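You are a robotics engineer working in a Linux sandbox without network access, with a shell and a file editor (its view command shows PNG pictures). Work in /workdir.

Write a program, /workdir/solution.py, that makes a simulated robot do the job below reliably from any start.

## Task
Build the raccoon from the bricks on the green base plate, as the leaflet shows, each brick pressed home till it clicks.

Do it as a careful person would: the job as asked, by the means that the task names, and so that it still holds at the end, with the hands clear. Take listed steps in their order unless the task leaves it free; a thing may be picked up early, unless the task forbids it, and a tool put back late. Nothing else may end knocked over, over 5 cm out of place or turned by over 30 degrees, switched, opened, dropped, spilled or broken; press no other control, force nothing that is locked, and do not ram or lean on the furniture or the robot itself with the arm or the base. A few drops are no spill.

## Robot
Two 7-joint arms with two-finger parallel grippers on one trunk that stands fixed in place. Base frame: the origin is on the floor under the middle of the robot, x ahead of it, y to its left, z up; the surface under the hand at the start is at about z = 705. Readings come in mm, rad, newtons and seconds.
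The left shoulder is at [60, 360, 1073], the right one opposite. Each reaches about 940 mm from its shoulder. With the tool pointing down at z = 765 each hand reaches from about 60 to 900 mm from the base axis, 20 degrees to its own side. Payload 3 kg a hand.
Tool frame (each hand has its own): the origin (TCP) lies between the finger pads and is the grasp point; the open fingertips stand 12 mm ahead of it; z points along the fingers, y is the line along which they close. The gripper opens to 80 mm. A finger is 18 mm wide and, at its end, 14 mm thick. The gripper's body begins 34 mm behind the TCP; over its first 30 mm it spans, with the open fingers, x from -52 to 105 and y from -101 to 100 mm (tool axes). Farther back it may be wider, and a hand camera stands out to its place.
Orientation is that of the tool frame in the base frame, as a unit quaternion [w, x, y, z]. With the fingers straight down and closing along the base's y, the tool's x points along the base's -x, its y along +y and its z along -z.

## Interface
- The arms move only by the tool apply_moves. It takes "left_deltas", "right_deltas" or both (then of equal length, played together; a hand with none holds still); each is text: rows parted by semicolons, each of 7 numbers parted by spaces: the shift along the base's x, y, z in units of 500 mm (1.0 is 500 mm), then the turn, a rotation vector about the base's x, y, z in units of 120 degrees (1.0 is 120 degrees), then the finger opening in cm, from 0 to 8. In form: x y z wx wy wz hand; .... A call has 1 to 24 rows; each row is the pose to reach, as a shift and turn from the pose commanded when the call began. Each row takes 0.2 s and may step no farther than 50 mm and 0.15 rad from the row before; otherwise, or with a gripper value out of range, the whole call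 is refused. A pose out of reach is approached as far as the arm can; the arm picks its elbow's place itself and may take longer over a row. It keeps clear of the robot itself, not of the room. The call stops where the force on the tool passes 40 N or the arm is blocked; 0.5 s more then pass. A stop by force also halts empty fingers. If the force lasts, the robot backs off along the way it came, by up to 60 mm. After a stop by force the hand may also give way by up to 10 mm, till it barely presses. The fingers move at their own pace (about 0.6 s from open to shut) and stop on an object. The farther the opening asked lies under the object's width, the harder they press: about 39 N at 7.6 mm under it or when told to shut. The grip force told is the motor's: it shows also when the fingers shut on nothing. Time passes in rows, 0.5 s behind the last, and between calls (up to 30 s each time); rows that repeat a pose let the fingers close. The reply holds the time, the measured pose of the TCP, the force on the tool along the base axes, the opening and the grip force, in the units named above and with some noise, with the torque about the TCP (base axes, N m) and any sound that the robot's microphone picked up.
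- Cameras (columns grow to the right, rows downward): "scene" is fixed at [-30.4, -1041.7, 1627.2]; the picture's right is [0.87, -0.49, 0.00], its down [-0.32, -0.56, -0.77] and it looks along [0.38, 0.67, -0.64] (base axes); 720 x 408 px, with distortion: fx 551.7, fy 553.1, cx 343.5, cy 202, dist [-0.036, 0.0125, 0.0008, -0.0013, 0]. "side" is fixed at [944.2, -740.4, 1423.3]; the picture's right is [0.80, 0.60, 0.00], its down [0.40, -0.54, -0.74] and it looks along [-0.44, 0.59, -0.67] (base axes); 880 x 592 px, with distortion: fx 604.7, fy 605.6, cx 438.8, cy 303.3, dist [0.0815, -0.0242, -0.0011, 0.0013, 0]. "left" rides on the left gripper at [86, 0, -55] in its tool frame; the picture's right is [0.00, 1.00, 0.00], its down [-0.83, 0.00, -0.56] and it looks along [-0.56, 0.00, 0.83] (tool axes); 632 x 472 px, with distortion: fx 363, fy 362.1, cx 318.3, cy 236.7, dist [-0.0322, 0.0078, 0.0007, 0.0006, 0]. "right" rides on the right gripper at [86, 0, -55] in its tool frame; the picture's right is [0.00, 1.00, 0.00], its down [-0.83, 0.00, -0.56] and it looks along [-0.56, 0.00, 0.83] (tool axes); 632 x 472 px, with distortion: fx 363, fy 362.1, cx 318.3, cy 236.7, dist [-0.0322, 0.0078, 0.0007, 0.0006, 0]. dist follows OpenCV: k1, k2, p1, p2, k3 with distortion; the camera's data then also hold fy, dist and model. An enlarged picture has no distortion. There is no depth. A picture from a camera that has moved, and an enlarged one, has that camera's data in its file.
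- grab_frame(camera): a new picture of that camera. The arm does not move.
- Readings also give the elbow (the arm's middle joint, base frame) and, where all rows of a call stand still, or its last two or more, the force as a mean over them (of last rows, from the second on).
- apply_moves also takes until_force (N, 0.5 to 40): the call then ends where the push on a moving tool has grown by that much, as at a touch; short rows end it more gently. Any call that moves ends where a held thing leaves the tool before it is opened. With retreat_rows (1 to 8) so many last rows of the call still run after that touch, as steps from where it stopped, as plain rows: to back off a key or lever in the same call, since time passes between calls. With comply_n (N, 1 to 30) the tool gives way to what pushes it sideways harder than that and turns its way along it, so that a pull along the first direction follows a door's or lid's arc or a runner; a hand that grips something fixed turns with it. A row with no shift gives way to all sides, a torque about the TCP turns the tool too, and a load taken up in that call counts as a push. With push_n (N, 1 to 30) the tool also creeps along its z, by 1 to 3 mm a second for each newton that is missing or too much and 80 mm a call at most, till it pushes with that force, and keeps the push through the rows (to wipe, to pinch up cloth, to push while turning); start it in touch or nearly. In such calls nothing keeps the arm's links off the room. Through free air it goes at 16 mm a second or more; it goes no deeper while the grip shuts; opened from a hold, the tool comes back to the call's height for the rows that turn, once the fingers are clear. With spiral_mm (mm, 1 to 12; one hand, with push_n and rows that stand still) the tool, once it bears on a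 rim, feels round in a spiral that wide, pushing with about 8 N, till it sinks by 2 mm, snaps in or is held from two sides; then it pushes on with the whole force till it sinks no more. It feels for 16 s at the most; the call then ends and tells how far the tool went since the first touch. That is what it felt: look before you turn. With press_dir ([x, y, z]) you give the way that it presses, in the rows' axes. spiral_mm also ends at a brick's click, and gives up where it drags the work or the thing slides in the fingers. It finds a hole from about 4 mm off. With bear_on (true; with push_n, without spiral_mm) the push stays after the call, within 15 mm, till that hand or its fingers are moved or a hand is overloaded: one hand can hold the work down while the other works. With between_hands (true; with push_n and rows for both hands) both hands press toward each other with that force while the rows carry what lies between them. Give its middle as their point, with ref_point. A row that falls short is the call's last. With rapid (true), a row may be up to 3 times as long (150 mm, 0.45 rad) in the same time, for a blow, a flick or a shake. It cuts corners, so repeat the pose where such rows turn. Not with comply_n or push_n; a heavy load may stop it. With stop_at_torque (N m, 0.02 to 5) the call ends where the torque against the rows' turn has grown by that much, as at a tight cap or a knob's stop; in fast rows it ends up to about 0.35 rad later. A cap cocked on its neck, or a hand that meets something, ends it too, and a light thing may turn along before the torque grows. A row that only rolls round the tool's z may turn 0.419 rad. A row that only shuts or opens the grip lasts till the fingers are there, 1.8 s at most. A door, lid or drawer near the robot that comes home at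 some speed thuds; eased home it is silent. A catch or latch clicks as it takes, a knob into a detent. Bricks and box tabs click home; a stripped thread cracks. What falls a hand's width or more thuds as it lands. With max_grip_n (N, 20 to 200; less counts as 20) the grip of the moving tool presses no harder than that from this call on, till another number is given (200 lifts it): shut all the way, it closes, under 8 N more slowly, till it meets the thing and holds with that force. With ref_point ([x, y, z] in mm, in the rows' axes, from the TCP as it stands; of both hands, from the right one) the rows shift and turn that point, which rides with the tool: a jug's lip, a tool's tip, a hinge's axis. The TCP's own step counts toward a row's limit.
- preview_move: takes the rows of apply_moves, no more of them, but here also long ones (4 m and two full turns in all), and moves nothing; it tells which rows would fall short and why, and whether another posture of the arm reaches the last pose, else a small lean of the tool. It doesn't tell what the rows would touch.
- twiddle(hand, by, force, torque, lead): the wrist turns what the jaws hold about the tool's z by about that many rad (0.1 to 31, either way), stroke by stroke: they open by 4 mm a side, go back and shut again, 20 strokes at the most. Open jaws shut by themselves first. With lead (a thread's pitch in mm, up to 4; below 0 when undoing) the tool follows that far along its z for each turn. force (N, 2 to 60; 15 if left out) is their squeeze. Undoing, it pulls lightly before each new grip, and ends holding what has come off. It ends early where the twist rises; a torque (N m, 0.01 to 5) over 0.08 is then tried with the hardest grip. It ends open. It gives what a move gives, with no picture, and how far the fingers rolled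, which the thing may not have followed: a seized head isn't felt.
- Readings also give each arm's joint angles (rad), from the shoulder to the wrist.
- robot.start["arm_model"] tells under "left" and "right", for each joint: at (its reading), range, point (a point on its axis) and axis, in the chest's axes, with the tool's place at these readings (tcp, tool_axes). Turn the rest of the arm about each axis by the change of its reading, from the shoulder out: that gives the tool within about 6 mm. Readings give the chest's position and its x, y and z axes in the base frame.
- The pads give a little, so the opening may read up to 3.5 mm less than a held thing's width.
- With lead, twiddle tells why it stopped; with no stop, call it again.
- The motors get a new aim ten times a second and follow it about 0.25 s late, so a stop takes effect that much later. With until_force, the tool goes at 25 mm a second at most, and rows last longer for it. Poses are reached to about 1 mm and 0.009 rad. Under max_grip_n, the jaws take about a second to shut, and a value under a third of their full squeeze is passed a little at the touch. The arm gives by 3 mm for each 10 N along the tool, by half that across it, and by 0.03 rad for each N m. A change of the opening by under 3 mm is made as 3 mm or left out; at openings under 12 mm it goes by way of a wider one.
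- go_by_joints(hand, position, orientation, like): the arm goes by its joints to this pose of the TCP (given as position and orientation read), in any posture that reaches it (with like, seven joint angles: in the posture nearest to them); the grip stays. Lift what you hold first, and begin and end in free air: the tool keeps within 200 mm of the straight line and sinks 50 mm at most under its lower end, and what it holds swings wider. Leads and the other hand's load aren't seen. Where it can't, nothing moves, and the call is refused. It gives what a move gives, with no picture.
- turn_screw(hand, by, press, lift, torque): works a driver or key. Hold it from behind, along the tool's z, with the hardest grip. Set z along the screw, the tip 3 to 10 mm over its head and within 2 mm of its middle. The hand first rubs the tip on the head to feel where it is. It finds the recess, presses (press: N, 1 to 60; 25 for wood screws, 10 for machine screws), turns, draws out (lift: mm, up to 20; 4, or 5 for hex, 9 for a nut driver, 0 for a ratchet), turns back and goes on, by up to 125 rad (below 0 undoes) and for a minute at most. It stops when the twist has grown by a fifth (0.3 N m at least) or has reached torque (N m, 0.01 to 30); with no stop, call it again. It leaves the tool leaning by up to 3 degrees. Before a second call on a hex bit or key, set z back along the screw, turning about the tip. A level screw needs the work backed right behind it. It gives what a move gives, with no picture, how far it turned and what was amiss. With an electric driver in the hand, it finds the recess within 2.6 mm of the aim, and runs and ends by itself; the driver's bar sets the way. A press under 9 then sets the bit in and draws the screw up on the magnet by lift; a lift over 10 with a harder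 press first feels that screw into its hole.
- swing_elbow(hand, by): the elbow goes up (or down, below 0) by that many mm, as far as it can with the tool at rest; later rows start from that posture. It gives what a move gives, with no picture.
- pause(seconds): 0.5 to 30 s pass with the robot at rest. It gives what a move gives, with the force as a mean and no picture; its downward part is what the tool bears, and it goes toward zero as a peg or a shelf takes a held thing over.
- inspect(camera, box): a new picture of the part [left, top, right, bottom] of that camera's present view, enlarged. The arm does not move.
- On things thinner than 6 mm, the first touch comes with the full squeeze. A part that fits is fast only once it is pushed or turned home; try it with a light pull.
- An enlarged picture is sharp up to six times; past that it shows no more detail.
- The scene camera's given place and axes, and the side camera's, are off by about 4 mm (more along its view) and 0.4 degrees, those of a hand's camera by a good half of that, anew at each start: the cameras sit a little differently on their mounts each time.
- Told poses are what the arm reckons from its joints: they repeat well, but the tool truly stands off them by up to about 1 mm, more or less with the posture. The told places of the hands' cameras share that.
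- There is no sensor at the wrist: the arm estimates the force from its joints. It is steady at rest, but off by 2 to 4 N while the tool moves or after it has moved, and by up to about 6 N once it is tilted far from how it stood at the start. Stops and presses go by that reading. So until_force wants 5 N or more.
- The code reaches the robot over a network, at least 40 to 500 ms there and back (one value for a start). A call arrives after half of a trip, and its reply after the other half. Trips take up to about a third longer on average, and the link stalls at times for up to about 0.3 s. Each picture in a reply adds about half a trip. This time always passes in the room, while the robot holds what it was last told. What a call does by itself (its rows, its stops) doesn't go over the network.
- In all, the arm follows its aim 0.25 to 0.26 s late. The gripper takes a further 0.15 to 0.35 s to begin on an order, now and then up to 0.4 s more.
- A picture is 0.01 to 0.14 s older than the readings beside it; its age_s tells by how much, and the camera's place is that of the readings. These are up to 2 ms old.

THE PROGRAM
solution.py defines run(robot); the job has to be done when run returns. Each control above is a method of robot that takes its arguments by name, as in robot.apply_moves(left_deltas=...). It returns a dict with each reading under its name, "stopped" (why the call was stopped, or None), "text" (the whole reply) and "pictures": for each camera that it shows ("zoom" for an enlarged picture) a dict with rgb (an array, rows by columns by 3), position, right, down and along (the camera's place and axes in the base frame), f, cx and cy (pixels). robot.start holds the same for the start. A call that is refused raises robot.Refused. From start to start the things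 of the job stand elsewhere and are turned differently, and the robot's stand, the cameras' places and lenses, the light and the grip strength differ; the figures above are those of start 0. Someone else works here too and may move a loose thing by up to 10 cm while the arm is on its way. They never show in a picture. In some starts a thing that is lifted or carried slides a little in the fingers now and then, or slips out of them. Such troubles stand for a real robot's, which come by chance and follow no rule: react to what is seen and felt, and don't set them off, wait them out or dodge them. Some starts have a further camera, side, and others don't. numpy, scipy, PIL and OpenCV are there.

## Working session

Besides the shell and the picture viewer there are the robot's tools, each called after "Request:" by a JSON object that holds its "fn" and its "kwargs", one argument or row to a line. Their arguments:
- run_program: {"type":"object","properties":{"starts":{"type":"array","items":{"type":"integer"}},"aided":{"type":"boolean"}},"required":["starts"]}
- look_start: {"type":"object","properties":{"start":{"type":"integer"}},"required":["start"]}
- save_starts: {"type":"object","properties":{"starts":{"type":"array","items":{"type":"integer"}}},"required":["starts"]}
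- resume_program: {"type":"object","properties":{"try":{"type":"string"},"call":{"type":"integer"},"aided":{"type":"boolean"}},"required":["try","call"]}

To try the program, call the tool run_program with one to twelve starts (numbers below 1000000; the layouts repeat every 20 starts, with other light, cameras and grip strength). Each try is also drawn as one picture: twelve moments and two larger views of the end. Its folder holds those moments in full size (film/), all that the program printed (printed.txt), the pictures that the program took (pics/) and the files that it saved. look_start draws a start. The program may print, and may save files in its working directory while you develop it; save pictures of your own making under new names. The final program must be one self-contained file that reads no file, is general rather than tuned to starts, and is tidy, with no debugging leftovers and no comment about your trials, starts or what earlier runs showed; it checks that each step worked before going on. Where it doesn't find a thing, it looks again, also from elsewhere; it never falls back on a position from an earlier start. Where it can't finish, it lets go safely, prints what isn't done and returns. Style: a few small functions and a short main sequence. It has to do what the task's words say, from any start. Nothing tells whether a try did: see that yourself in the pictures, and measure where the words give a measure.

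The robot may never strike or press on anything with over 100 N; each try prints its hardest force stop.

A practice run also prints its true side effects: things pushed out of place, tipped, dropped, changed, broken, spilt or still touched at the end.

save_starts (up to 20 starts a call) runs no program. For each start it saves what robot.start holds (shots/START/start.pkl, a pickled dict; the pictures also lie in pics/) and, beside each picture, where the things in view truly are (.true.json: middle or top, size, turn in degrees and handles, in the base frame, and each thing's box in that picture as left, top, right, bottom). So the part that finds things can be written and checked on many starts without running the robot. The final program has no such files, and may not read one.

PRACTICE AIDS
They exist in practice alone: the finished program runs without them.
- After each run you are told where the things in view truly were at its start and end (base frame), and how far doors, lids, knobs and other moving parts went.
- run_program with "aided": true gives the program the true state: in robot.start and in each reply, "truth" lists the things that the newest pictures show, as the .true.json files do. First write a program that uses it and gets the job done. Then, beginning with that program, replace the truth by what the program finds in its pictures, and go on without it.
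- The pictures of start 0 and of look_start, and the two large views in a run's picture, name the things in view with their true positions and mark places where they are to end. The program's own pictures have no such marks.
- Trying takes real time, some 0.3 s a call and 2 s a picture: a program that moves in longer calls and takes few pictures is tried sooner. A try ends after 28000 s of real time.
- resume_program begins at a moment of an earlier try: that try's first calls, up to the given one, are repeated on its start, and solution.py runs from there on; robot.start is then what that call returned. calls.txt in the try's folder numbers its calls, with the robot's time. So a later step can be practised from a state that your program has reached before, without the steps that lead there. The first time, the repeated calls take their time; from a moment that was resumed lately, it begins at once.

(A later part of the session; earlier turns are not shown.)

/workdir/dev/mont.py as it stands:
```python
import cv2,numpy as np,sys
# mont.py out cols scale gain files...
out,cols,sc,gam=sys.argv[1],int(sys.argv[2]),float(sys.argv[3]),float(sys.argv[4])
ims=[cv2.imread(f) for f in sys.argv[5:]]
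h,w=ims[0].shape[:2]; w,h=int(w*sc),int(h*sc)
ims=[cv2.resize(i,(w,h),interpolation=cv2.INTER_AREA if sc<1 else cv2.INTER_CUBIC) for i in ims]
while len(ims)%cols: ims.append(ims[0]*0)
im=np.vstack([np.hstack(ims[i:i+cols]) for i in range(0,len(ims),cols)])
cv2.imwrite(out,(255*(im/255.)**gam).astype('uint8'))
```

Request:
{"fn": "run_program", "kwargs": {
  "starts": [2,3,4,6],
  "aided": true
}}

```text
start 2: the program ran to its end; ended at 1057 s after 938 calls; force stops 0; side effects: none; picture: runs/021_start2/film.png
truly, at the start (base frame, mm): light green base plate middle [453.0, -64.0, 710.0], turned 175.0 degrees; black two-by-three brick middle [471.0, 207.0, 723.0], turned 92.0 degrees; black two-by-three brick middle [413.0, -281.0, 723.0], turned -136.0 degrees; black two-by-two brick middle [548.0, -318.0, 723.0], turned -115.0 degrees; grey two-by-six brick middle [495.0, -286.0, 723.0], turned 89.0 degrees; white two-by-two brick middle [544.0, 143.0, 723.0], turned 86.0 degrees; white two-by-two brick middle [541.0, 317.0, 723.0], turned 87.0 degrees; grey two-by-two sloped brick middle [555.0, -255.0, 723.0], turned 63.0 degrees; grey two-by-two sloped brick middle [593.0, -404.0, 723.0], turned -113.0 degrees; black two-by-two sloped brick middle [399.0, 179.0, 723.0], turned 92.0 degrees; white two-by-four brick middle [469.0, 300.0, 723.0], turned -88.0 degrees; black two-by-six brick middle [400.0, 289.0, 723.0], turned -90.0 degrees; grey two-by-four brick middle [539.0, 231.0, 723.0], turned 91.0 degrees; black two-by-two sloped brick middle [449.0, -533.0, 717.0], turned 59.0 degrees; black two-by-two sloped brick middle [472.0, -458.0, 723.0], turned -10.0 degrees; blue stacking ring middle [685.0, -270.0, 714.0],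 turned -90.0 degrees
truly, at the end (base frame, mm): light green base plate middle [458.0, -68.0, 710.0], turned 175.0 degrees; black two-by-three brick middle [473.0, -77.0, 723.0], turned 85.0 degrees; black two-by-three brick middle [409.0, -71.0, 723.0], turned -95.0 degrees; black two-by-two brick middle [506.0, -72.0, 723.0], turned -95.0 degrees; grey two-by-six brick middle [442.0, -66.0, 742.0], turned -5.0 degrees; white two-by-two brick middle [506.0, -72.0, 742.0], turned 175.0 degrees; white two-by-two brick middle [442.0, -66.0, 761.0], turned 175.0 degrees; grey two-by-two sloped brick middle [410.0, -63.0, 762.0], turned 175.0 degrees; grey two-by-two sloped brick middle [474.0, -69.0, 761.0], turned -5.0 degrees; black two-by-two sloped brick middle [706.0, -135.0, 711.0], turned -25.0 degrees; white two-by-four brick middle [442.0, -66.0, 781.0], turned -5.0 degrees; black two-by-six brick middle [442.0, -66.0, 800.0], turned -5.0 degrees; grey two-by-four brick middle [442.0, -66.0, 819.0], turned 175.0 degrees; black two-by-two sloped brick middle [506.0, -72.0, 762.0], turned 175.0 degrees; black two-by-two sloped brick middle [426.0, -65.0, 838.0], turned -5.0 degrees; wooden play tray middle [477.0, 219.0, 712.0], turned -90.0 degrees
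truly, parts that move: left birch drawer slides from 0 (shut) to 304 (open) mm: 0 at the start, 0 to 0 on the way, 0 at the end; middle birch drawer slides from 0 (shut) to 304 (open) mm: 0 at the start, 0 to 0 on the way, 0 at the end
Not done: the black slope brick could not be built in

start 3: the program ran to its end; ended at 1408 s after 1001 calls; force stops 0; side effects: none; picture: runs/021_start3/film.png
truly, at the start (base frame, mm): light green base plate middle [488.0, 44.0, 710.0], turned 2.0 degrees; black two-by-three brick middle [541.0, 311.0, 723.0], turned 95.0 degrees; black two-by-three brick middle [449.0, -319.0, 723.0], turned 83.0 degrees; black two-by-two brick middle [587.0, -265.0, 723.0], turned 33.0 degrees; grey two-by-six brick middle [528.0, -277.0, 723.0], turned 84.0 degrees; white two-by-two brick middle [618.0, 251.0, 723.0], turned 89.0 degrees; white two-by-two brick middle [605.0, 424.0, 723.0], turned 90.0 degrees; grey two-by-two sloped brick middle [611.0, -333.0, 723.0], turned 28.0 degrees; grey two-by-two sloped brick middle [522.0, -449.0, 723.0], turned -108.0 degrees; black two-by-two sloped brick middle [471.0, 280.0, 723.0], turned 95.0 degrees; white two-by-four brick middle [534.0, 403.0, 723.0], turned -85.0 degrees; black two-by-six brick middle [466.0, 389.0, 723.0], turned -87.0 degrees; grey two-by-four brick middle [608.0, 338.0, 723.0], turned 94.0 degrees; black two-by-two sloped brick middle [559.0, -404.0, 723.0], turned 85.0 degrees; black two-by-two sloped brick middle [439.0, -249.0, 723.0], turned -165.0 degrees; wooden play tray middle [547.0, 324.0, 712.0], turned -87.0 degrees
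truly, at the end (base frame, mm): light green base plate middle [492.0, 46.0, 710.0], turned 2.0 degrees; black two-by-three brick middle [540.0, 56.0, 723.0], turned 92.0 degrees; black two-by-three brick middle [476.0, 53.0, 723.0], turned 92.0 degrees; black two-by-two brick middle [444.0, 44.0, 723.0], turned 2.0 degrees; grey two-by-six brick middle [508.0, 47.0, 742.0], turned 2.0 degrees; white two-by-two brick middle [508.0, 47.0, 762.0], turned -178.0 degrees; white two-by-two brick middle [444.0, 44.0, 742.0], turned 92.0 degrees; grey two-by-two sloped brick middle [540.0, 48.0, 762.0], turned 2.0 degrees; grey two-by-two sloped brick middle [476.0, 45.0, 762.0], turned -178.0 degrees; black two-by-two sloped brick middle [471.0, 280.0, 723.0], turned 95.0 degrees; white two-by-four brick middle [518.0, -39.0, 717.0], turned 24.0 degrees; black two-by-six brick middle [466.0, 389.0, 723.0], turned -87.0 degrees; grey two-by-four brick middle [608.0, 338.0, 723.0], turned 94.0 degrees; black two-by-two sloped brick middle [444.0, 44.0, 762.0], turned 2.0 degrees; black two-by-two sloped brick middle [439.0, -249.0, 723.0], turned -165.0 degrees; wooden play tray middle [530.0, -326.0, 712.0], turned -98.0 degrees
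truly, parts that move: left birch drawer slides from 0 (shut) to 304 (open) mm: 0 at the start, 0 to 0 on the way, 0 at the end
Not done: the white 2x4 brick could not be built in

start 4: the program ran to its end; ended at 595 s after 428 calls; force stops 0; side effects: none; picture: runs/021_start4/film.png
truly, at the start (base frame, mm): light green base plate middle [492.0, -162.0, 710.0], turned 49.0 degrees; black two-by-three brick middle [540.0, 187.0, 723.0], turned 96.0 degrees; black two-by-three brick middle [439.0, -442.0, 723.0], turned 88.0 degrees; black two-by-two brick middle [587.0, -512.0, 723.0], turned -54.0 degrees; grey two-by-six brick middle [536.0, -435.0, 723.0], turned 177.0 degrees; white two-by-two brick middle [618.0, 128.0, 723.0], turned 90.0 degrees; white two-by-two brick middle [602.0, 301.0, 723.0], turned 91.0 degrees; grey two-by-two sloped brick middle [520.0, -365.0, 723.0], turned -129.0 degrees; grey two-by-two sloped brick middle [595.0, -380.0, 723.0], turned 107.0 degrees; black two-by-two sloped brick middle [470.0, 154.0, 723.0], turned 96.0 degrees; white two-by-four brick middle [532.0, 279.0, 723.0], turned -84.0 degrees; black two-by-six brick middle [464.0, 264.0, 723.0], turned -86.0 degrees; grey two-by-four brick middle [606.0, 215.0, 723.0], turned 95.0 degrees; black two-by-two sloped brick middle [529.0, -535.0, 723.0], turned -155.0 degrees; black two-by-two sloped brick middle [433.0, -379.0, 723.0], turned 44.0 degrees; wooden play tray middle [545.0, 199.0, 712.0], turned -86.0 degrees
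truly, at the end (base frame, mm): light green base plate middle [497.0, -163.0, 710.0], turned 49.0 degrees; black two-by-three brick middle [480.0, -170.0, 723.0], turned 139.0 degrees; black two-by-three brick middle [522.0, -122.0, 723.0], turned 139.0 degrees; black two-by-two brick middle [465.0, -199.0, 723.0], turned -41.0 degrees; grey two-by-six brick middle [507.0, -151.0, 742.0], turned -131.0 degrees; white two-by-two brick middle [507.0, -151.0, 762.0], turned 49.0 degrees; white two-by-two brick middle [465.0, -199.0, 742.0], turned 49.0 degrees; grey two-by-two sloped brick middle [483.0, -175.0, 766.0], turned -131.0 degrees; grey two-by-two sloped brick middle [528.0, -127.0, 762.0], turned 49.0 degrees; black two-by-two sloped brick middle [470.0, 154.0, 723.0], turned 96.0 degrees; white two-by-four brick middle [532.0, 279.0, 723.0], turned -84.0 degrees; black two-by-six brick middle [464.0, 264.0, 723.0], turned -86.0 degrees; grey two-by-four brick middle [606.0, 215.0, 723.0], turned 95.0 degrees; black two-by-two sloped brick middle [529.0, -535.0, 723.0], turned -155.0 degrees; black two-by-two sloped brick middle [433.0, -379.0, 723.0], turned 44.0 degrees; wooden play tray middle [545.0, 199.0, 712.0], turned -86.0 degrees
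truly, parts that move: left birch drawer slides from 0 (shut) to 304 (open) mm: 0 at the start, 0 to 0 on the way, 0 at the end
Not done: the grey slope brick could not be built in

start 6: the program ran to its end; ended at 950 s after 857 calls; force stops 57, the hardest at 55 N; side effects: brick raccoon is still touched; picture: runs/021_start6/film.png
truly, at the start (base frame, mm): light green base plate middle [342.0, -138.0, 710.0], turned 175.0 degrees; black two-by-three brick middle [384.0, 168.0, 723.0], turned 102.0 degrees; black two-by-three brick middle [300.0, -366.0, 723.0], turned -106.0 degrees; black two-by-two brick middle [329.0, -522.0, 723.0], turned -58.0 degrees; grey two-by-six brick middle [459.0, -383.0, 723.0], turned 179.0 degrees; white two-by-two brick middle [469.0, 119.0, 723.0], turned 97.0 degrees; white two-by-two brick middle [433.0, 289.0, 723.0], turned 97.0 degrees; grey two-by-two sloped brick middle [442.0, -515.0, 723.0], turned -113.0 degrees; grey two-by-two sloped brick middle [469.0, -441.0, 723.0], turned -133.0 degrees; black two-by-two sloped brick middle [319.0, 129.0, 723.0], turned 102.0 degrees; white two-by-four brick middle [366.0, 260.0, 723.0], turned -78.0 degrees; black two-by-six brick middle [301.0, 237.0, 723.0], turned -80.0 degrees; grey two-by-four brick middle [447.0, 204.0, 723.0], turned 102.0 degrees; black two-by-two sloped brick middle [305.0, -643.0, 717.0], turned -14.0 degrees; black two-by-two sloped brick middle [411.0, -569.0, 723.0], turned -10.0 degrees; leaflet middle [694.0, -9.0, 838.0], turned -90.0 degrees
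truly, at the end (base frame, mm): light green base plate middle [416.0, 149.0, 733.0], turned -160.0 degrees; black two-by-three brick middle [372.0, 125.0, 735.0], turned 110.0 degrees; black two-by-three brick middle [431.0, 146.0, 749.0], turned -70.0 degrees; black two-by-two brick middle [458.0, 164.0, 755.0], turned -70.0 degrees; grey two-by-six brick middle [395.0, 142.0, 761.0], turned 20.0 degrees; white two-by-two brick middle [454.0, 163.0, 774.0], turned 20.0 degrees; white two-by-two brick middle [433.0, 289.0, 723.0], turned 97.0 degrees; grey two-by-two sloped brick middle [418.0, -568.0, 993.0], turned 180.0 degrees; grey two-by-two sloped brick middle [362.0, 130.0, 773.0], turned -160.0 degrees; black two-by-two sloped brick middle [319.0, 129.0, 723.0], turned 102.0 degrees; white two-by-four brick middle [366.0, 260.0, 723.0], turned -78.0 degrees; black two-by-six brick middle [301.0, 237.0, 723.0], turned -80.0 degrees; grey two-by-four brick middle [447.0, 206.0, 723.0], turned 101.0 degrees; black two-by-two sloped brick middle [305.0, -643.0, 717.0], turned -14.0 degrees; black two-by-two sloped brick middle [408.0, -570.0, 723.0], turned -9.0 degrees; wooden play tray middle [388.0, 182.0, 712.0], turned -79.0 degrees
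truly, parts that move: left birch drawer slides from 0 (shut) to 304 (open) mm: 0 at the start, 0 to 0 on the way, 0 at the end
Not done: the base plate was not found
```

```bash
cd /workdir; for s in 2 3 4 6; do echo "== $s"; grep -E "SETBACK|NOTE (PROV|stray| second|topple|refused|flipped)|END|HARD|stopped in" runs/021_start$s/log.txt | sed -E "s/np.float64|array//g" | cut -c1-190 | head -${N:-34}; done
```

```text
== 2
[189.8 #176]   HARD fingertips False F [-4.9 -5.6 26.8] z -0.3
[204.3 #193]   HARD fingertips False F [-4.7 -4.1 28.2] z -0.8
[218.9 #210]   HARD fingertips False F [-5.3 -6.5 29.3] z -0.5
[404.5 #370] NOTE PROVOKED 8 slope row 10 of 12 [507.41 -70.85 831.01]
[407.0 #372] SETBACK the brick slipped out of the fingers
[417.8 #384] NOTE stray [ 709.9  -143.76  723.62] [('slope', '25 0.66', ([ 0.62, -0.01,  0.78])), ('slope', '21 0.72', ([0.89, 0.04, 0.46])), ('slope', '19 0.70', ([ 0.69,  0.02, -0.73]))]
[426.3 #388] NOTE  second slope 110 0.89 up [ 0.66 -0.01 -0.75] [ 725.12 -149.18  720.36]
[426.3 #389] NOTE topple slope right [ 0.66 -0.01 -0.75] [ 710.77 -175.12  732.92] [ 722.88 -134.62  753.28]
[450.9 #405] NOTE stray [744.31 -33.56 723.62] [('slope', '23 0.64', ([ 0.97, -0.  , -0.23])), ('slope', '1 0.56', ([-0.44,  0.9 , -0.02])), ('slope', '-2 0.54', ([0.97, 0.05, 0.24]))]
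[461.1 #410] NOTE  second slope 30 0.60 up [ 0.98 -0.02 -0.18] [745.15 -27.28 723.81]
[466.5 #414] NOTE  second slope -4 0.52 up [ 0.94 -0.01 -0.35] [736.78 -31.32 741.64]
[474.8 #419] NOTE  second slope -28 0.49 up [-0.19  0.98 -0.07] [767.68 -34.11 697.83]
[552.6 #486] NOTE PROVOKED 9 2x4 row 1 of 12 [463.19 233.85 829.24]
[555.8 #488] SETBACK the brick slipped out of the fingers
[669.0 #597] NOTE PROVOKED 12 slope row 0 of 10 [ 464.19 -414.37  884.02]
[671.9 #599] SETBACK the brick slipped out of the fingers
[713.9 #642] SETBACK the brick is no longer where it was seen
[724.5 #656] NOTE stray [ 720.02 -136.09  723.73] [('slope', '30 0.85', ([ 0.57, -0.04, -0.82])), ('slope', '26 0.65', ([-0.24,  0.06,  0.97])), ('slope', '20 0.72', ([ 0.74, -0.07, -0.66]))
[734.6 #660] NOTE  second slope 18 0.60 up [ 0.74  0.03 -0.68] [ 727.89 -140.17  723.56]
[740.1 #664] NOTE  second slope 37 0.69 up [ 0.75 -0.02 -0.66] [ 727.83 -140.55  720.58]
[740.1 #665] NOTE topple slope right [ 0.75 -0.02 -0.66] [ 709.23 -164.15  734.84] [ 726.98 -124.83  753.85]
[760.5 #682] NOTE stray [ 722.02 -128.45  723.73] [('slope', '31 0.85', ([ 0.71, -0.01, -0.71])), ('slope', '27 0.75', ([ 0.75, -0.08, -0.66])), ('slope', '18 0.65', ([-0.96, -0.04, -0.26]))
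[771.2 #686] NOTE  second slope 28 0.69 up [ 0.71 -0.02 -0.7 ] [ 711.14 -122.55  713.24]
[771.2 #687] NOTE topple slope right [ 0.71 -0.02 -0.7 ] [ 731.08 -100.18  726.87] [ 710.63 -137.85  746.34]
[789.1 #703] NOTE stray [ 708.45 -146.    723.73] [('slope', '32 0.69', ([0.78, 0.  , 0.63])), ('slope', '29 0.67', ([0.23, 0.02, 0.97])), ('slope', '24 0.63', ([ 0.49, -0.01,  0.87]))]
[799.2 #707] NOTE  second slope 30 0.61 up [0.22 0.01 0.98] [ 710.49 -146.77  709.57]
[804.8 #712] SETBACK the brick is no longer where it was seen
[817.2 #728] SETBACK the brick is no longer where it was seen
[822.5 #741] NOTE stray [ 708.91 -145.88  723.73] [('slope', '31 0.69', ([ 0.78, -0.01,  0.63])), ('slope', '24 0.75', ([ 0.75, -0.06, -0.66])), ('slope', '23 0.67', ([-0.96, -0.03, -0.28]))
[833.3 #745] NOTE  second slope 46 0.65 up [0.67 0.   0.74] [ 704.84 -144.98  706.82]
[838.9 #750] SETBACK the brick is no longer where it was seen
[844.1 #763] NOTE stray [ 708.79 -146.42  723.73] [('slope', '24 0.65', ([-0.05, -0.98,  0.21])), ('slope', '22 0.73', ([ 0.75, -0.02, -0.66])), ('slope', '18 0.65', ([-0.96, -0.03, -0.27]))
[855.1 #767] NOTE  second slope 18 0.62 up [ 0.74  0.01 -0.67] [ 717.15 -149.57  723.11]
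[855.1 #768] NOTE topple slope right [ 0.74  0.01 -0.67] [ 701.03 -174.64  737.02] [ 714.92 -134.07  756.53]
== 3
[347.5 #275] NOTE PROVOKED 7 slope row 3 of 12 [ 507.5  -268.43  825.33]
[352.0 #277] SETBACK the brick slipped out of the fingers
[447.9 #356] NOTE PROVOKED 9 2x4 row 10 of 12 [508.51  45.74 850.32]
[450.6 #358] SETBACK the brick slipped out of the fingers
[468.9 #376] NOTE stray [517.75 -39.12 723.82] [('2x4', '13 0.57', ([ 0.24,  0.97, -0.08]))]
[490.9 #381] NOTE  second 2x4 -56 0.45 up [ 0.25  0.96 -0.07] [514.97 -48.06 717.56]
[496.6 #385] NOTE  second 2x4 -295 0.29 up [ 0.25  0.97 -0.07] [529.87 -52.71 711.01]
[505.2 #390] NOTE  second 2x4 14 0.52 up [ 0.21  0.98 -0.07] [521.47 -45.44 714.14]
[505.2 #390] NOTE stray [746.44 -20.57 723.82] [('2x4', '30 0.61', ([-0.89,  0.01,  0.45])), ('2x4', '26 0.66', ([-0.07,  0.82, -0.57])), ('2x6', '0 0.55', ([ 0.52,  0.05, -0.85]))]
[526.1 #394] NOTE  second 2x4 74 0.62 up [-0.89 -0.01  0.45] [745.45  -9.74 702.44]
[532.6 #403] SETBACK the brick is no longer where it was seen
[538.5 #415] NOTE stray [786.71 -26.24 723.82] [('2x4', '49 0.64', ([ 0.86,  0.02, -0.52])), ('2x4', '14 0.61', ([-0.47,  0.01, -0.88])), ('2x4', '5 0.56', ([-0.86,  0.51, -0.01]))]
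[561.6 #419] NOTE  second 2x6 51 0.68 up [-0.09  0.09 -0.99] [782.24 -18.78 740.96]
[561.6 #424] NOTE topple 2x6 right [-0.09  0.09 -0.99] [751.43 -21.65 748.59] [796.32 -16.23 762.94]
[579.4 #440] NOTE stray [818.03 -33.42 723.82] [('2x4', '50 0.64', ([-0.85,  0.01, -0.52])), ('2x4', '31 0.61', ([-0.87,  0.5 ,  0.02])), ('2x4', '5 0.57', ([-0.24,  0.02, -0.97]))]
[620.5 #474] NOTE stray [519.17 -40.71 723.82] [('2x4', '66 0.67', ([ 0.02,  0.86, -0.51])), ('2x4', '50 0.64', ([-0.87, -0.49, -0.02])), ('2x4', '26 0.71', ([ 0.06, -0.7 , -0.71]))]
[643.0 #478] NOTE  second 2x4 30 0.57 up [ 0.02 -0.02  1.  ] [518.27 -40.14 710.56]
[649.1 #482] NOTE  second 2x4 54 0.70 up [ 0.03  0.86 -0.52] [509.96 -11.59 705.33]
[649.1 #482] SETBACK the brick cannot be reached
[656.3 #494] NOTE stray [518.82 -39.73 723.82] [('2x4', '7 0.56', ([-0.73,  0.68, -0.01]))]
[672.9 #498] NOTE  second 2x4 -192 0.35 up [-0.75  0.66 -0.03] [529.64 -53.05 746.9 ]
[678.6 #502] NOTE  second 2x4 -170 0.40 up [-0.73  0.69 -0.01] [522.25 -50.38 709.63]
[687.2 #507] NOTE  second 2x4 -137 0.36 up [-0.72  0.69 -0.07] [524.45 -56.01 726.62]
[708.4 #531] NOTE stray [518.62 -40.51 723.82] [('2x4', '71 0.68', ([ 0.85, -0.06, -0.52])), ('2x4', '47 0.64', ([-0.87, -0.5 , -0.02])), ('2x4', '8 0.56', ([-0.13, -0.82,  0.56]))]
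[726.4 #535] NOTE  second 2x4 -25 0.48 up [ 0.85 -0.09 -0.52] [521.01  -9.03 709.8 ]
[732.5 #539] NOTE  second 2x4 54 0.66 up [ 0.85 -0.06 -0.52] [513.78  -2.33 694.85]
[732.5 #539] SETBACK the brick cannot be reached
[739.3 #551] NOTE stray [518.44 -39.78 723.82] [('2x4', '17 0.58', ([-0.93,  0.37, -0.03]))]
[755.6 #555] NOTE  second 2x4 -84 0.43 up [-0.92  0.38 -0.03] [519.65 -47.73 711.53]
[761.2 #559] NOTE  second 2x4 -185 0.39 up [-0.95  0.32 -0.02] [517.6  -48.68 710.11]
[769.9 #564] NOTE  second 2x4 -143 0.39 up [-0.9   0.43 -0.06] [526.45 -55.38 706.37]
[790.9 #589] NOTE stray [518.93 -40.84 723.82] [('2x4', '55 0.65', ([ 0.01,  0.86, -0.52])), ('2x4', '48 0.64', ([ 0.87,  0.5 , -0.02])), ('2x4', '32 0.75', ([-0.1 ,  0.7 , -0.71]))]
[809.0 #593] NOTE  second 2x4 -80 0.45 up [ 0.01  0.86 -0.52] [508.14 -28.11 729.45]
[815.3 #597] NOTE  second 2x4 -39 0.52 up [-0.01  0.01  1.  ] [518.04 -40.36 710.97]
== 4
[225.8 #160] SETBACK the brick is no longer where it was seen
[410.9 #295] NOTE PROVOKED 7 slope row 4 of 6 [ 487.17 -174.65  829.35]
[413.9 #297] SETBACK the brick slipped out of the fingers
[445.3 #324] NOTE stray [ 750.05 -547.86  722.05] [('slope', '-3 0.52', ([-0.49, -0.01, -0.87])), ('slope', '-7 0.52', ([-0.06, -1.  , -0.01]))]
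[457.4 #328] NOTE  second slope -7 0.51 up [-0.42 -0.03 -0.91] [ 756.79 -542.03  717.1 ]
[463.7 #332] NOTE  second slope -49 0.40 up [-0.51  0.04 -0.86] [ 753.46 -544.93  729.39]
[472.8 #337] NOTE  second slope -22 0.44 up [-0.4  -0.03 -0.92] [ 752.41 -540.5   717.45]
[533.9 #390] NOTE stray [ 753.13 -548.84  722.05] [('slope', '10 0.60', ([ 0.03,  1.  , -0.03])), ('slope', '-1 0.54', ([ 0.48,  0.07, -0.87])), ('slope', '-9 0.51', ([-0.07, -1.  , -0.  ]))
[546.6 #394] NOTE  second slope -14 0.49 up [ 0.49  0.1  -0.87] [ 758.13 -545.57  732.49]
[552.8 #398] NOTE  second slope -31 0.49 up [ 0.03  1.   -0.02] [ 744.58 -550.17  734.46]
[562.2 #403] NOTE  second slope -56 0.36 up [ 0.51  0.04 -0.86] [ 763.5  -538.6   724.64]
[594.9 #428] END todo 7 calls 428 real 725 cpu 45
== 6
[106.1 #77] NOTE PROVOKED 0 2x3 row 1 of 9 [362.23  91.38 805.66]
[110.2 #79] SETBACK the brick slipped out of the fingers
[213.6 #177] NOTE stray [ 209.69 -110.46  723.94] [('2x6', '9 0.58', ([-0.86, -0.51,  0.02])), ('2x6', '8 0.58', ([-0.01,  0.94, -0.35])), ('2x6', '4 0.57', ([-0.27,  0.01, -0.96]))]
[227.3 #181] NOTE  second 2x6 22 0.59 up [ 0.15  0.82 -0.56] [ 195.18 -111.4   687.88]
[233.1 #185] NOTE  second 2x6 6 0.55 up [ 0.01  0.96 -0.3 ] [ 204.27 -114.68  702.26]
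[241.9 #190] NOTE  second 2x6 67 0.71 up [ 0.14  0.83 -0.54] [ 187.77 -118.33  693.87]
[241.9 #191] NOTE topple 2x6 left [ 0.14  0.83 -0.54] [ 218.99 -125.26  715.76] [ 174.49 -118.86  733.52]
[370.2 #295] NOTE PROVOKED 5 slope row 8 of 9 [ 298.18 -134.76  829.58]
[372.8 #297] SETBACK the brick slipped out of the fingers
[488.5 #408]   move #408 right goal [ 301.27 -135.03  781.5 ] miss [ 1.91  1.12 11.41  0.12 -0.45 -0.01] F [-1.6 -0.2  1.5] op 30.5 {} ['heard: click', 'stops so far: 1, the hardest at 41 N'
[489.9 #411]   move #411 right goal [ 298.5  -134.3   776.07] miss [ 5.46  0.85 16.62  0.14 -0.3   0.24] F [-0.4  0.1  1.1] op 30.5 {} ['stops so far: 2, the hardest at 55 N', 'stopped in ro
[491.4 #412]   move #412 right goal [ 298.5  -134.3   776.07] miss [ 5.49  0.55 16.32 -0.31 -0.56  0.13] F [1.2 0.3 0.4] op 30.5 {} ['stops so far: 3, the hardest at 55 N', 'stopped in row 2
[493.6 #413]   move #413 right goal [ 298.5  -134.29  768.57] miss [ 6.27  0.73 24.12 -0.06 -0.89 -0.1 ] F [ 1.5  0.1 -1.2] op 30.5 {} ['stops so far: 4, the hardest at 55 N', 'stopped in ro
[495.0 #416]   move #416 right goal [ 296.24 -134.79  776.01] miss [ 6.02  1.98 16.87  0.04  0.01 -0.48] F [ 0.4 -0.6 -1.2] op 30.5 {} ['stops so far: 5, the hardest at 55 N', 'stopped in ro
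[498.1 #417]   move #417 right goal [ 296.24 -134.79  768.51] miss [ 7.37  2.91 23.22  0.28 -0.32 -0.61] F [ 1.1 -0.6  0.7] op 30.8 {} ['stops so far: 6, the hardest at 55 N', 'stopped in ro
[499.6 #420]   move #420 right goal [ 292.07 -133.97  775.32] miss [ 9.36  3.46 16.2  -0.21  0.02 -0.44] F [-0.8  0.8 -1.5] op 30.8 {} ['stops so far: 7, the hardest at 55 N', 'stopped in ro
[502.4 #421]   move #421 right goal [ 292.07 -133.96  767.82] miss [ 9.26  3.69 23.22  0.38 -0.29 -0.46] F [2.3 0.6 1.3] op 30.8 {} ['stops so far: 8, the hardest at 55 N', 'stopped in row 1
[503.8 #424]   move #424 right goal [ 290.59 -133.98  774.68] miss [ 9.95  3.52 16.11  0.4   0.36 -0.2 ] F [ 0.9  1.4 -0.2] op 30.8 {} ['stops so far: 9, the hardest at 55 N', 'stopped in ro
[506.6 #425]   move #425 right goal [ 290.59 -133.97  767.18] miss [ 9.47  3.97 23.26  0.32 -0.22 -0.07] F [ 0.2 -0.2  0.2] op 30.8 {} ['stops so far: 10, the hardest at 55 N', 'stopped in r
[508.0 #428]   move #428 right goal [ 291.02 -133.88  774.83] miss [ 7.88  3.1  15.9  -0.22  1.32 -0.17] F [ 2.4 -0.5 -0.9] op 30.8 {} ['stops so far: 11, the hardest at 55 N', 'stopped in r
[510.7 #429]   move #429 right goal [ 291.02 -133.87  767.33] miss [ 8.14  3.65 23.   -0.37  0.16  0.08] F [ 1.1 -0.1  0.7] op 30.8 {} ['stops so far: 12, the hardest at 55 N', 'stopped in r
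[512.1 #432]   move #432 right goal [ 291.01 -134.33  774.45] miss [ 6.71  3.24 15.71 -0.2   1.14 -0.13] F [ 0.6 -0.9 -0.3] op 30.8 {} ['stops so far: 13, the hardest at 55 N', 'stopped in r
[514.9 #433]   move #433 right goal [ 291.02 -134.33  766.95] miss [ 7.82  3.84 22.71  0.3   0.59 -0.04] F [ 1.2 -0.2  0.8] op 30.8 {} ['stops so far: 14, the hardest at 55 N', 'stopped in r
[518.5 #437]   move #437 right goal [ 290.79 -134.02  766.58] miss [ 2.52  0.07  8.15 -0.07  0.6  -0.17] F [ 0.3 -1.5 -1.8] op 31.1 {} ['stops so far: 15, the hardest at 55 N', 'stopped in r
[523.5 #444]   move #444 right goal [ 293.38 -140.1   768.88] miss [-0.14  6.84  7.73 -0.7  22.97 -0.04] F [ 1.5 -2.4 -0.8] op 31.1 {} ['stops so far: 16, the hardest at 55 N', 'stopped in r
[527.4 #447] SETBACK the brick does not find its studs
[547.8 #461]   move #461 right goal [ 379.34 -374.27  732.83] miss [13.58 -3.58  4.28 -0.32  5.67 -0.25] F [ 2.  -1.3 -0.3] op 31.1 {} ['stops so far: 17, the hardest at 55 N', 'stopped in r
[548.5 #462]   move #462 right goal [ 379.34 -374.27  718.83] miss [25.03 -2.69 12.84 -0.15  5.26  0.24] F [-0.7  1.8  6.7] op 31.1 {'until_force': 6} ['stops so far: 17, the hardest at 55 N
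[553.3 #467] NOTE flipped right [ 389.4 -375.8  805.5] [ 1.48  0.61 -1.31  2.99  2.58  1.05 -2.46]
[589.5 #504] NOTE stray [ 171.77 -305.    723.87] [('slope', '10 0.77', ([ 0.02, -0.24, -0.97])), ('slope', '1 0.56', ([-0.1 , -0.41, -0.9 ]))]
[617.0 #541] NOTE stray [ 202.71 -550.84  723.87] []
[617.0 #541] NOTE stray [ 192.26 -314.04  723.87] []
[693.7 #600]   move #600 right goal [ 266.18 -147.16  782.82] miss [ 0.05  2.18 11.38  0.06 -0.32  0.07] F [ 0.3  1.1 -0.1] op 30.5 {} ['stops so far: 18, the hardest at 55 N', 'stopped in r
[695.0 #603]   move #603 right goal [ 263.62 -147.03  777.13] miss [ 2.7   2.27 16.85 -0.28 -0.41  0.44] F [1.8 0.7 2.8] op 30.5 {} ['stops so far: 19, the hardest at 55 N', 'stopped in row 
```

```bash
cd /workdir && sed -n '/#16[0-9]\]/,/#212\]/p' runs/021_start2/log.txt | grep -vE "press F" | cut -c1-170 | head -14; ls runs/021_start*/stray_*.pkl | wc -l; python3 dev/mont.py dev/a.jpg 4 0.55 1 $(ls runs/021_start2/*_stray.jpg | head -3) $(ls runs/021_start2/*_second.jpg | head -1) $(ls runs/021_start3/*_stray.jpg | head -2) $(ls runs/021_start3/*_second.jpg | sed -n '1p;3p') $(ls runs/021_start4/*_stray.jpg | head -1) $(ls runs/021_start4/*_wide.jpg | sed -n '4p') $(ls runs/021_start6/*_stray.jpg | head -1) $(ls runs/021_start2/*_wide.jpg | sed -n '3p')
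```

```text
[177.2 #161]   VERIFY q 0.81 [ 0.14  0.08 -0.22  0.12  0.01  0.04] clicks 2
[189.8 #176]   HARD fingertips False F [-4.9 -5.6 26.8] z -0.3
[191.3 #178]   VERIFY q 0.83 [ 0.07  0.05 -0.16  0.08  0.01  0.08] clicks 2
[204.3 #193]   HARD fingertips False F [-4.7 -4.1 28.2] z -0.8
[205.8 #195]   VERIFY q 0.82 [ 0.1   0.06 -0.23  0.12  0.02 -0.06] clicks 2
[218.9 #210]   HARD fingertips False F [-5.3 -6.5 29.3] z -0.5
[220.4 #212]   VERIFY q 0.83 [-0.01  0.07 -0.03  0.12  0.04 -0.02] clicks 2
42
```

View /workdir/dev/a.jpg

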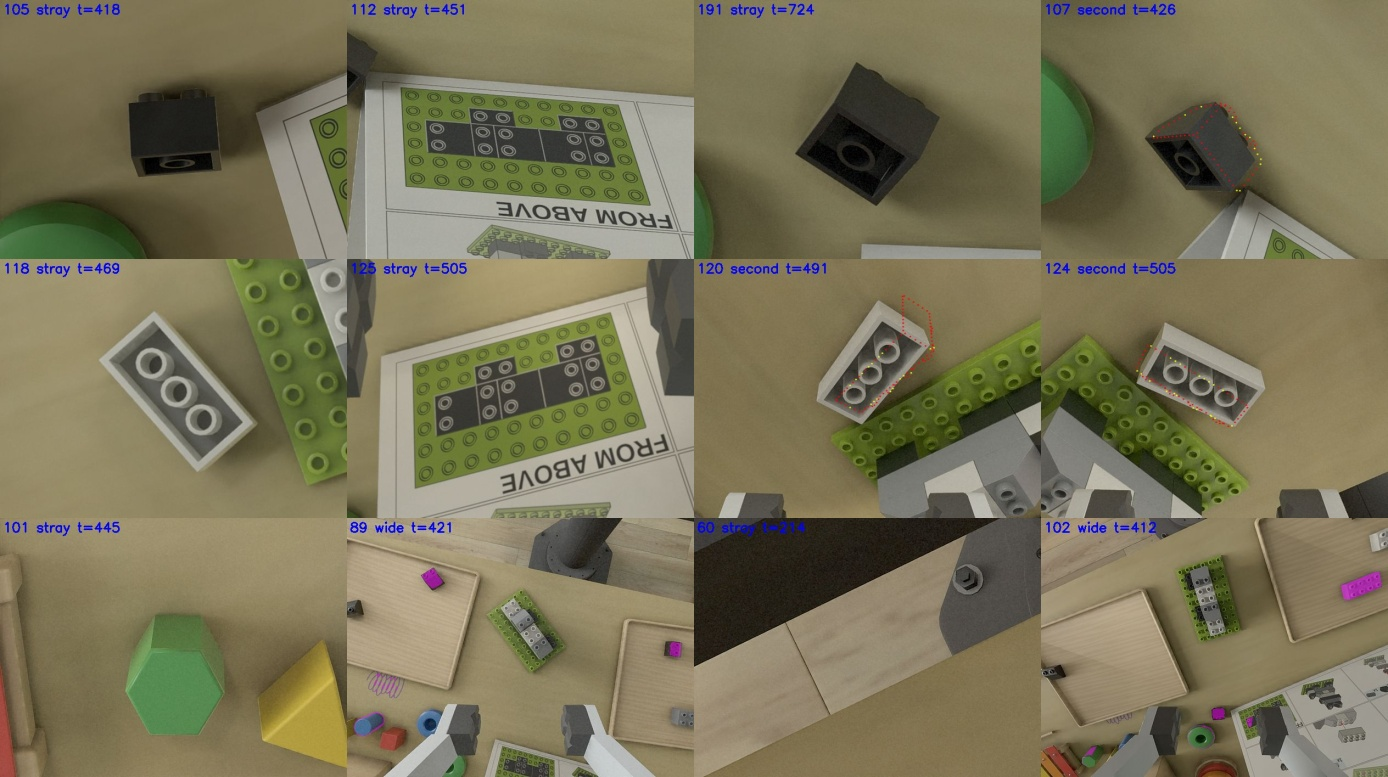

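```bash
cd /workdir && grep -n "" runs/021_start2/log.txt | sed -n '/#13[0-9]\] plan/,/#178\]/p' | cut -c1-190 | head -40; grep -E "VERIFY|SEATED" runs/021_start2/log.txt | cut -c1-130 | sed -n '7,16p'; grep -h "HARD" runs/020_start*/log.txt; grep -h "HARD" -B12 runs/020_start10/log.txt | cut -c1-150 | head -14
```

```text
59:[148.5 #130] plan 2x2 right cost 0.5 [ 0.   0.  20.5] 42.0 wrist [-75.05 -83.31] r 491 refused 0
60:[152.4 #133]   hover q 0.93 [-0.12  0.5   1.   -0.03 -0.02 -0.03] z 711.5
61:[166.8 #146]     touch F [-0.6 -2.9 10.3] None
62:[167.6 #147]     press F [-0.4 -1.6 12.3] None op 30.7
63:[168.3 #148]     press F [-1.5 -1.7 10.2] None op 30.7
64:[169.1 #149]     press F [-3.3 -3.6 14.5] None op 30.7
65:[169.1 #151]   PROBE black 2x2 (0, 0) [-0.11  0.05  0.28  0.2  -0.26 -0.09] F [-3.3 -3.6 14.5] held [ -0.76  -0.54 -20.44]
66:[170.3 #152]     press F [-2.7 -3.  14.3] None op 30.7
67:[171.1 #153]     press F [-3.5 -3.4 17.1] None op 30.7
68:[171.8 #154]     press F [-5.  -4.9 21.8] None op 30.7
69:[172.6 #155]     press F [-4.5 -2.8 24.7] None op 30.7
70:[173.4 #156]     press F [-4.3 -5.5 26.9] None op 30.7
71:[174.2 #157]     press F [-3.5 -4.8 28.3] None op 30.7
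72:[174.2 #157]   SEATED black 2x2 False F [-3.5 -4.8 28.3] held [ -0.76  -0.54 -20.44] flip 1.0
73:[177.2 #161]   VERIFY q 0.81 [ 0.14  0.08 -0.22  0.12  0.01  0.04] clicks 2
74:[180.4 #164]     press F [-0.8 -0.5  0.1] None op 0.0
75:[181.2 #165]     press F [-1.1 -0.1  1.3] None op 0.0
76:[182.0 #166]     press F [-1.   0.1  0.9] None op 0.0
77:[182.8 #167]     press F [ 0.5 -0.1 -0.3] None op 0.0
78:[183.6 #168]     press F [-1.  -1.3  2.3] None op 0.0
79:[184.3 #169]     press F [-1.7 -1.9  5.2] None op 0.0
80:[185.1 #170]     press F [-2.3 -2.6  7.7] None op 0.0
81:[185.9 #171]     press F [-0.2 -1.6 11.2] None op 0.0
82:[186.7 #172]     press F [-1.2 -2.5 13.9] None op 0.0
83:[187.4 #173]     press F [-2.  -3.1 16.6] None op 0.0
84:[188.2 #174]     press F [-3.2 -4.3 21.2] None op 0.0
85:[189.0 #175]     press F [-4.3 -4.9 24.3] None op 0.0
86:[189.8 #176]     press F [-4.9 -5.6 26.8] None op 0.0
87:[189.8 #176]   HARD fingertips False F [-4.9 -5.6 26.8] z -0.3
88:[191.3 #178]   VERIFY q 0.83 [ 0.07  0.05 -0.16  0.08  0.01  0.08] clicks 2
[191.3 #178]   VERIFY q 0.83 [ 0.07  0.05 -0.16  0.08  0.01  0.08] clicks 2
[205.8 #195]   VERIFY q 0.82 [ 0.1   0.06 -0.23  0.12  0.02 -0.06] clicks 2
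[220.4 #212]   VERIFY q 0.83 [-0.01  0.07 -0.03  0.12  0.04 -0.02] clicks 2
[247.6 #239]   SEATED grey 2x6 True F [-2.3 -3.  24.5] held [  0.69  -0.77 -19.62] flip 1.0
[250.8 #243]   VERIFY q 0.87 [ 0.13  0.06 -0.17  0.15 -0.08 -0.01] clicks 3
[278.4 #266]   SEATED white 2x2 True F [-2.2  3.5 11.9] held [ -0.33   0.23 -19.85] flip 1.0
[281.7 #270]   VERIFY q 0.88 [-0.3  -0.01  0.34  0.04 -0.16  0.11] clicks 4
[308.1 #292]   SEATED grey slope True F [-2.4 -0.7  9.6] held [  2.91   0.79 -20.6 ] flip -1.0
[311.2 #296]   VERIFY q 0.76 [ 0.12  0.12  0.29  0.26  0.2  -0.22] clicks 5
[345.5 #324]   SEATED white 2x2 True F [-3.2 -0.8 12.4] held [ -0.1    0.29 -20.37] flip 1.0
[315.5 #252]   HARD fingertips True F [-0.9 -4.7 22.2] z -0.7
[303.1 #239]   move #239 right goal [331.2   0.7 845.4] miss [-0.09 -0.34 -2.    0.   -0.    0.  ] F [ 0.  -2.1 -1.7] op 41.6 {} []
[303.1 #240]   VERIFY q 0.81 [ 0.85 -0.33  3.82  0.03  0.75 -0.37] clicks 5
[307.3 #243]     press F [-0.5 -2.   0.4] None op 0.0
[308.2 #244]     press F [ 0.  -2.5  1.7] None op 0.0
[309.1 #245]     press F [ 0.1 -1.8  3.4] None op 0.0
[310.0 #246]     press F [-0.9 -3.6  7.2] None op 0.0
[310.9 #247]     press F [ 0.6 -2.3  9.5] None op 0.0
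[311.9 #248]     press F [ 2.1 -3.2 10.9] None op 0.0
[312.8 #249]     press F [ 1.5 -3.5 11.1] None op 0.0
[313.7 #250]     press F [ 0.3 -2.8 15.9] None op 0.0
[314.6 #251]     press F [-0.4 -3.8 19. ] None op 0.0
[315.5 #252]     press F [-0.9 -4.7 22.2] click op 0.0
[315.5 #252]   HARD fingertips True F [-0.9 -4.7 22.2] z -0.7
```

```bash
cd /workdir; ls; wc -l src/*.py dev/*.py
```

```text
dev
pics
runs
shots
solution.py
src
start0
   112 src/10_shapes.py
   148 src/20_vision.py
   100 src/25_recognise.py
   150 src/30_hand.py
   257 src/40_site.py
   354 src/50_build.py
    13 dev/build.py
    52 dev/collect.py
    57 dev/collect2.py
   110 dev/debug.py
    18 dev/drops.py
    24 dev/e1.py
    23 dev/e2.py
    20 dev/e3.py
    17 dev/e4.py
    11 dev/e5.py
    29 dev/e6.py
     9 dev/mont.py
    26 dev/motion0.py
    15 dev/seated.py
    17 dev/summ.py
    19 dev/t1.py
    41 dev/t10.py
    43 dev/t11.py
    25 dev/t12.py
    28 dev/t2.py
    18 dev/t20.py
    14 dev/t21.py
    22 dev/t3.py
    23 dev/t4.py
    18 dev/t5.py
    27 dev/t6.py
    19 dev/t7.py
    21 dev/t8.py
    40 dev/t9.py
    40 dev/vt.py
  1960 total
```

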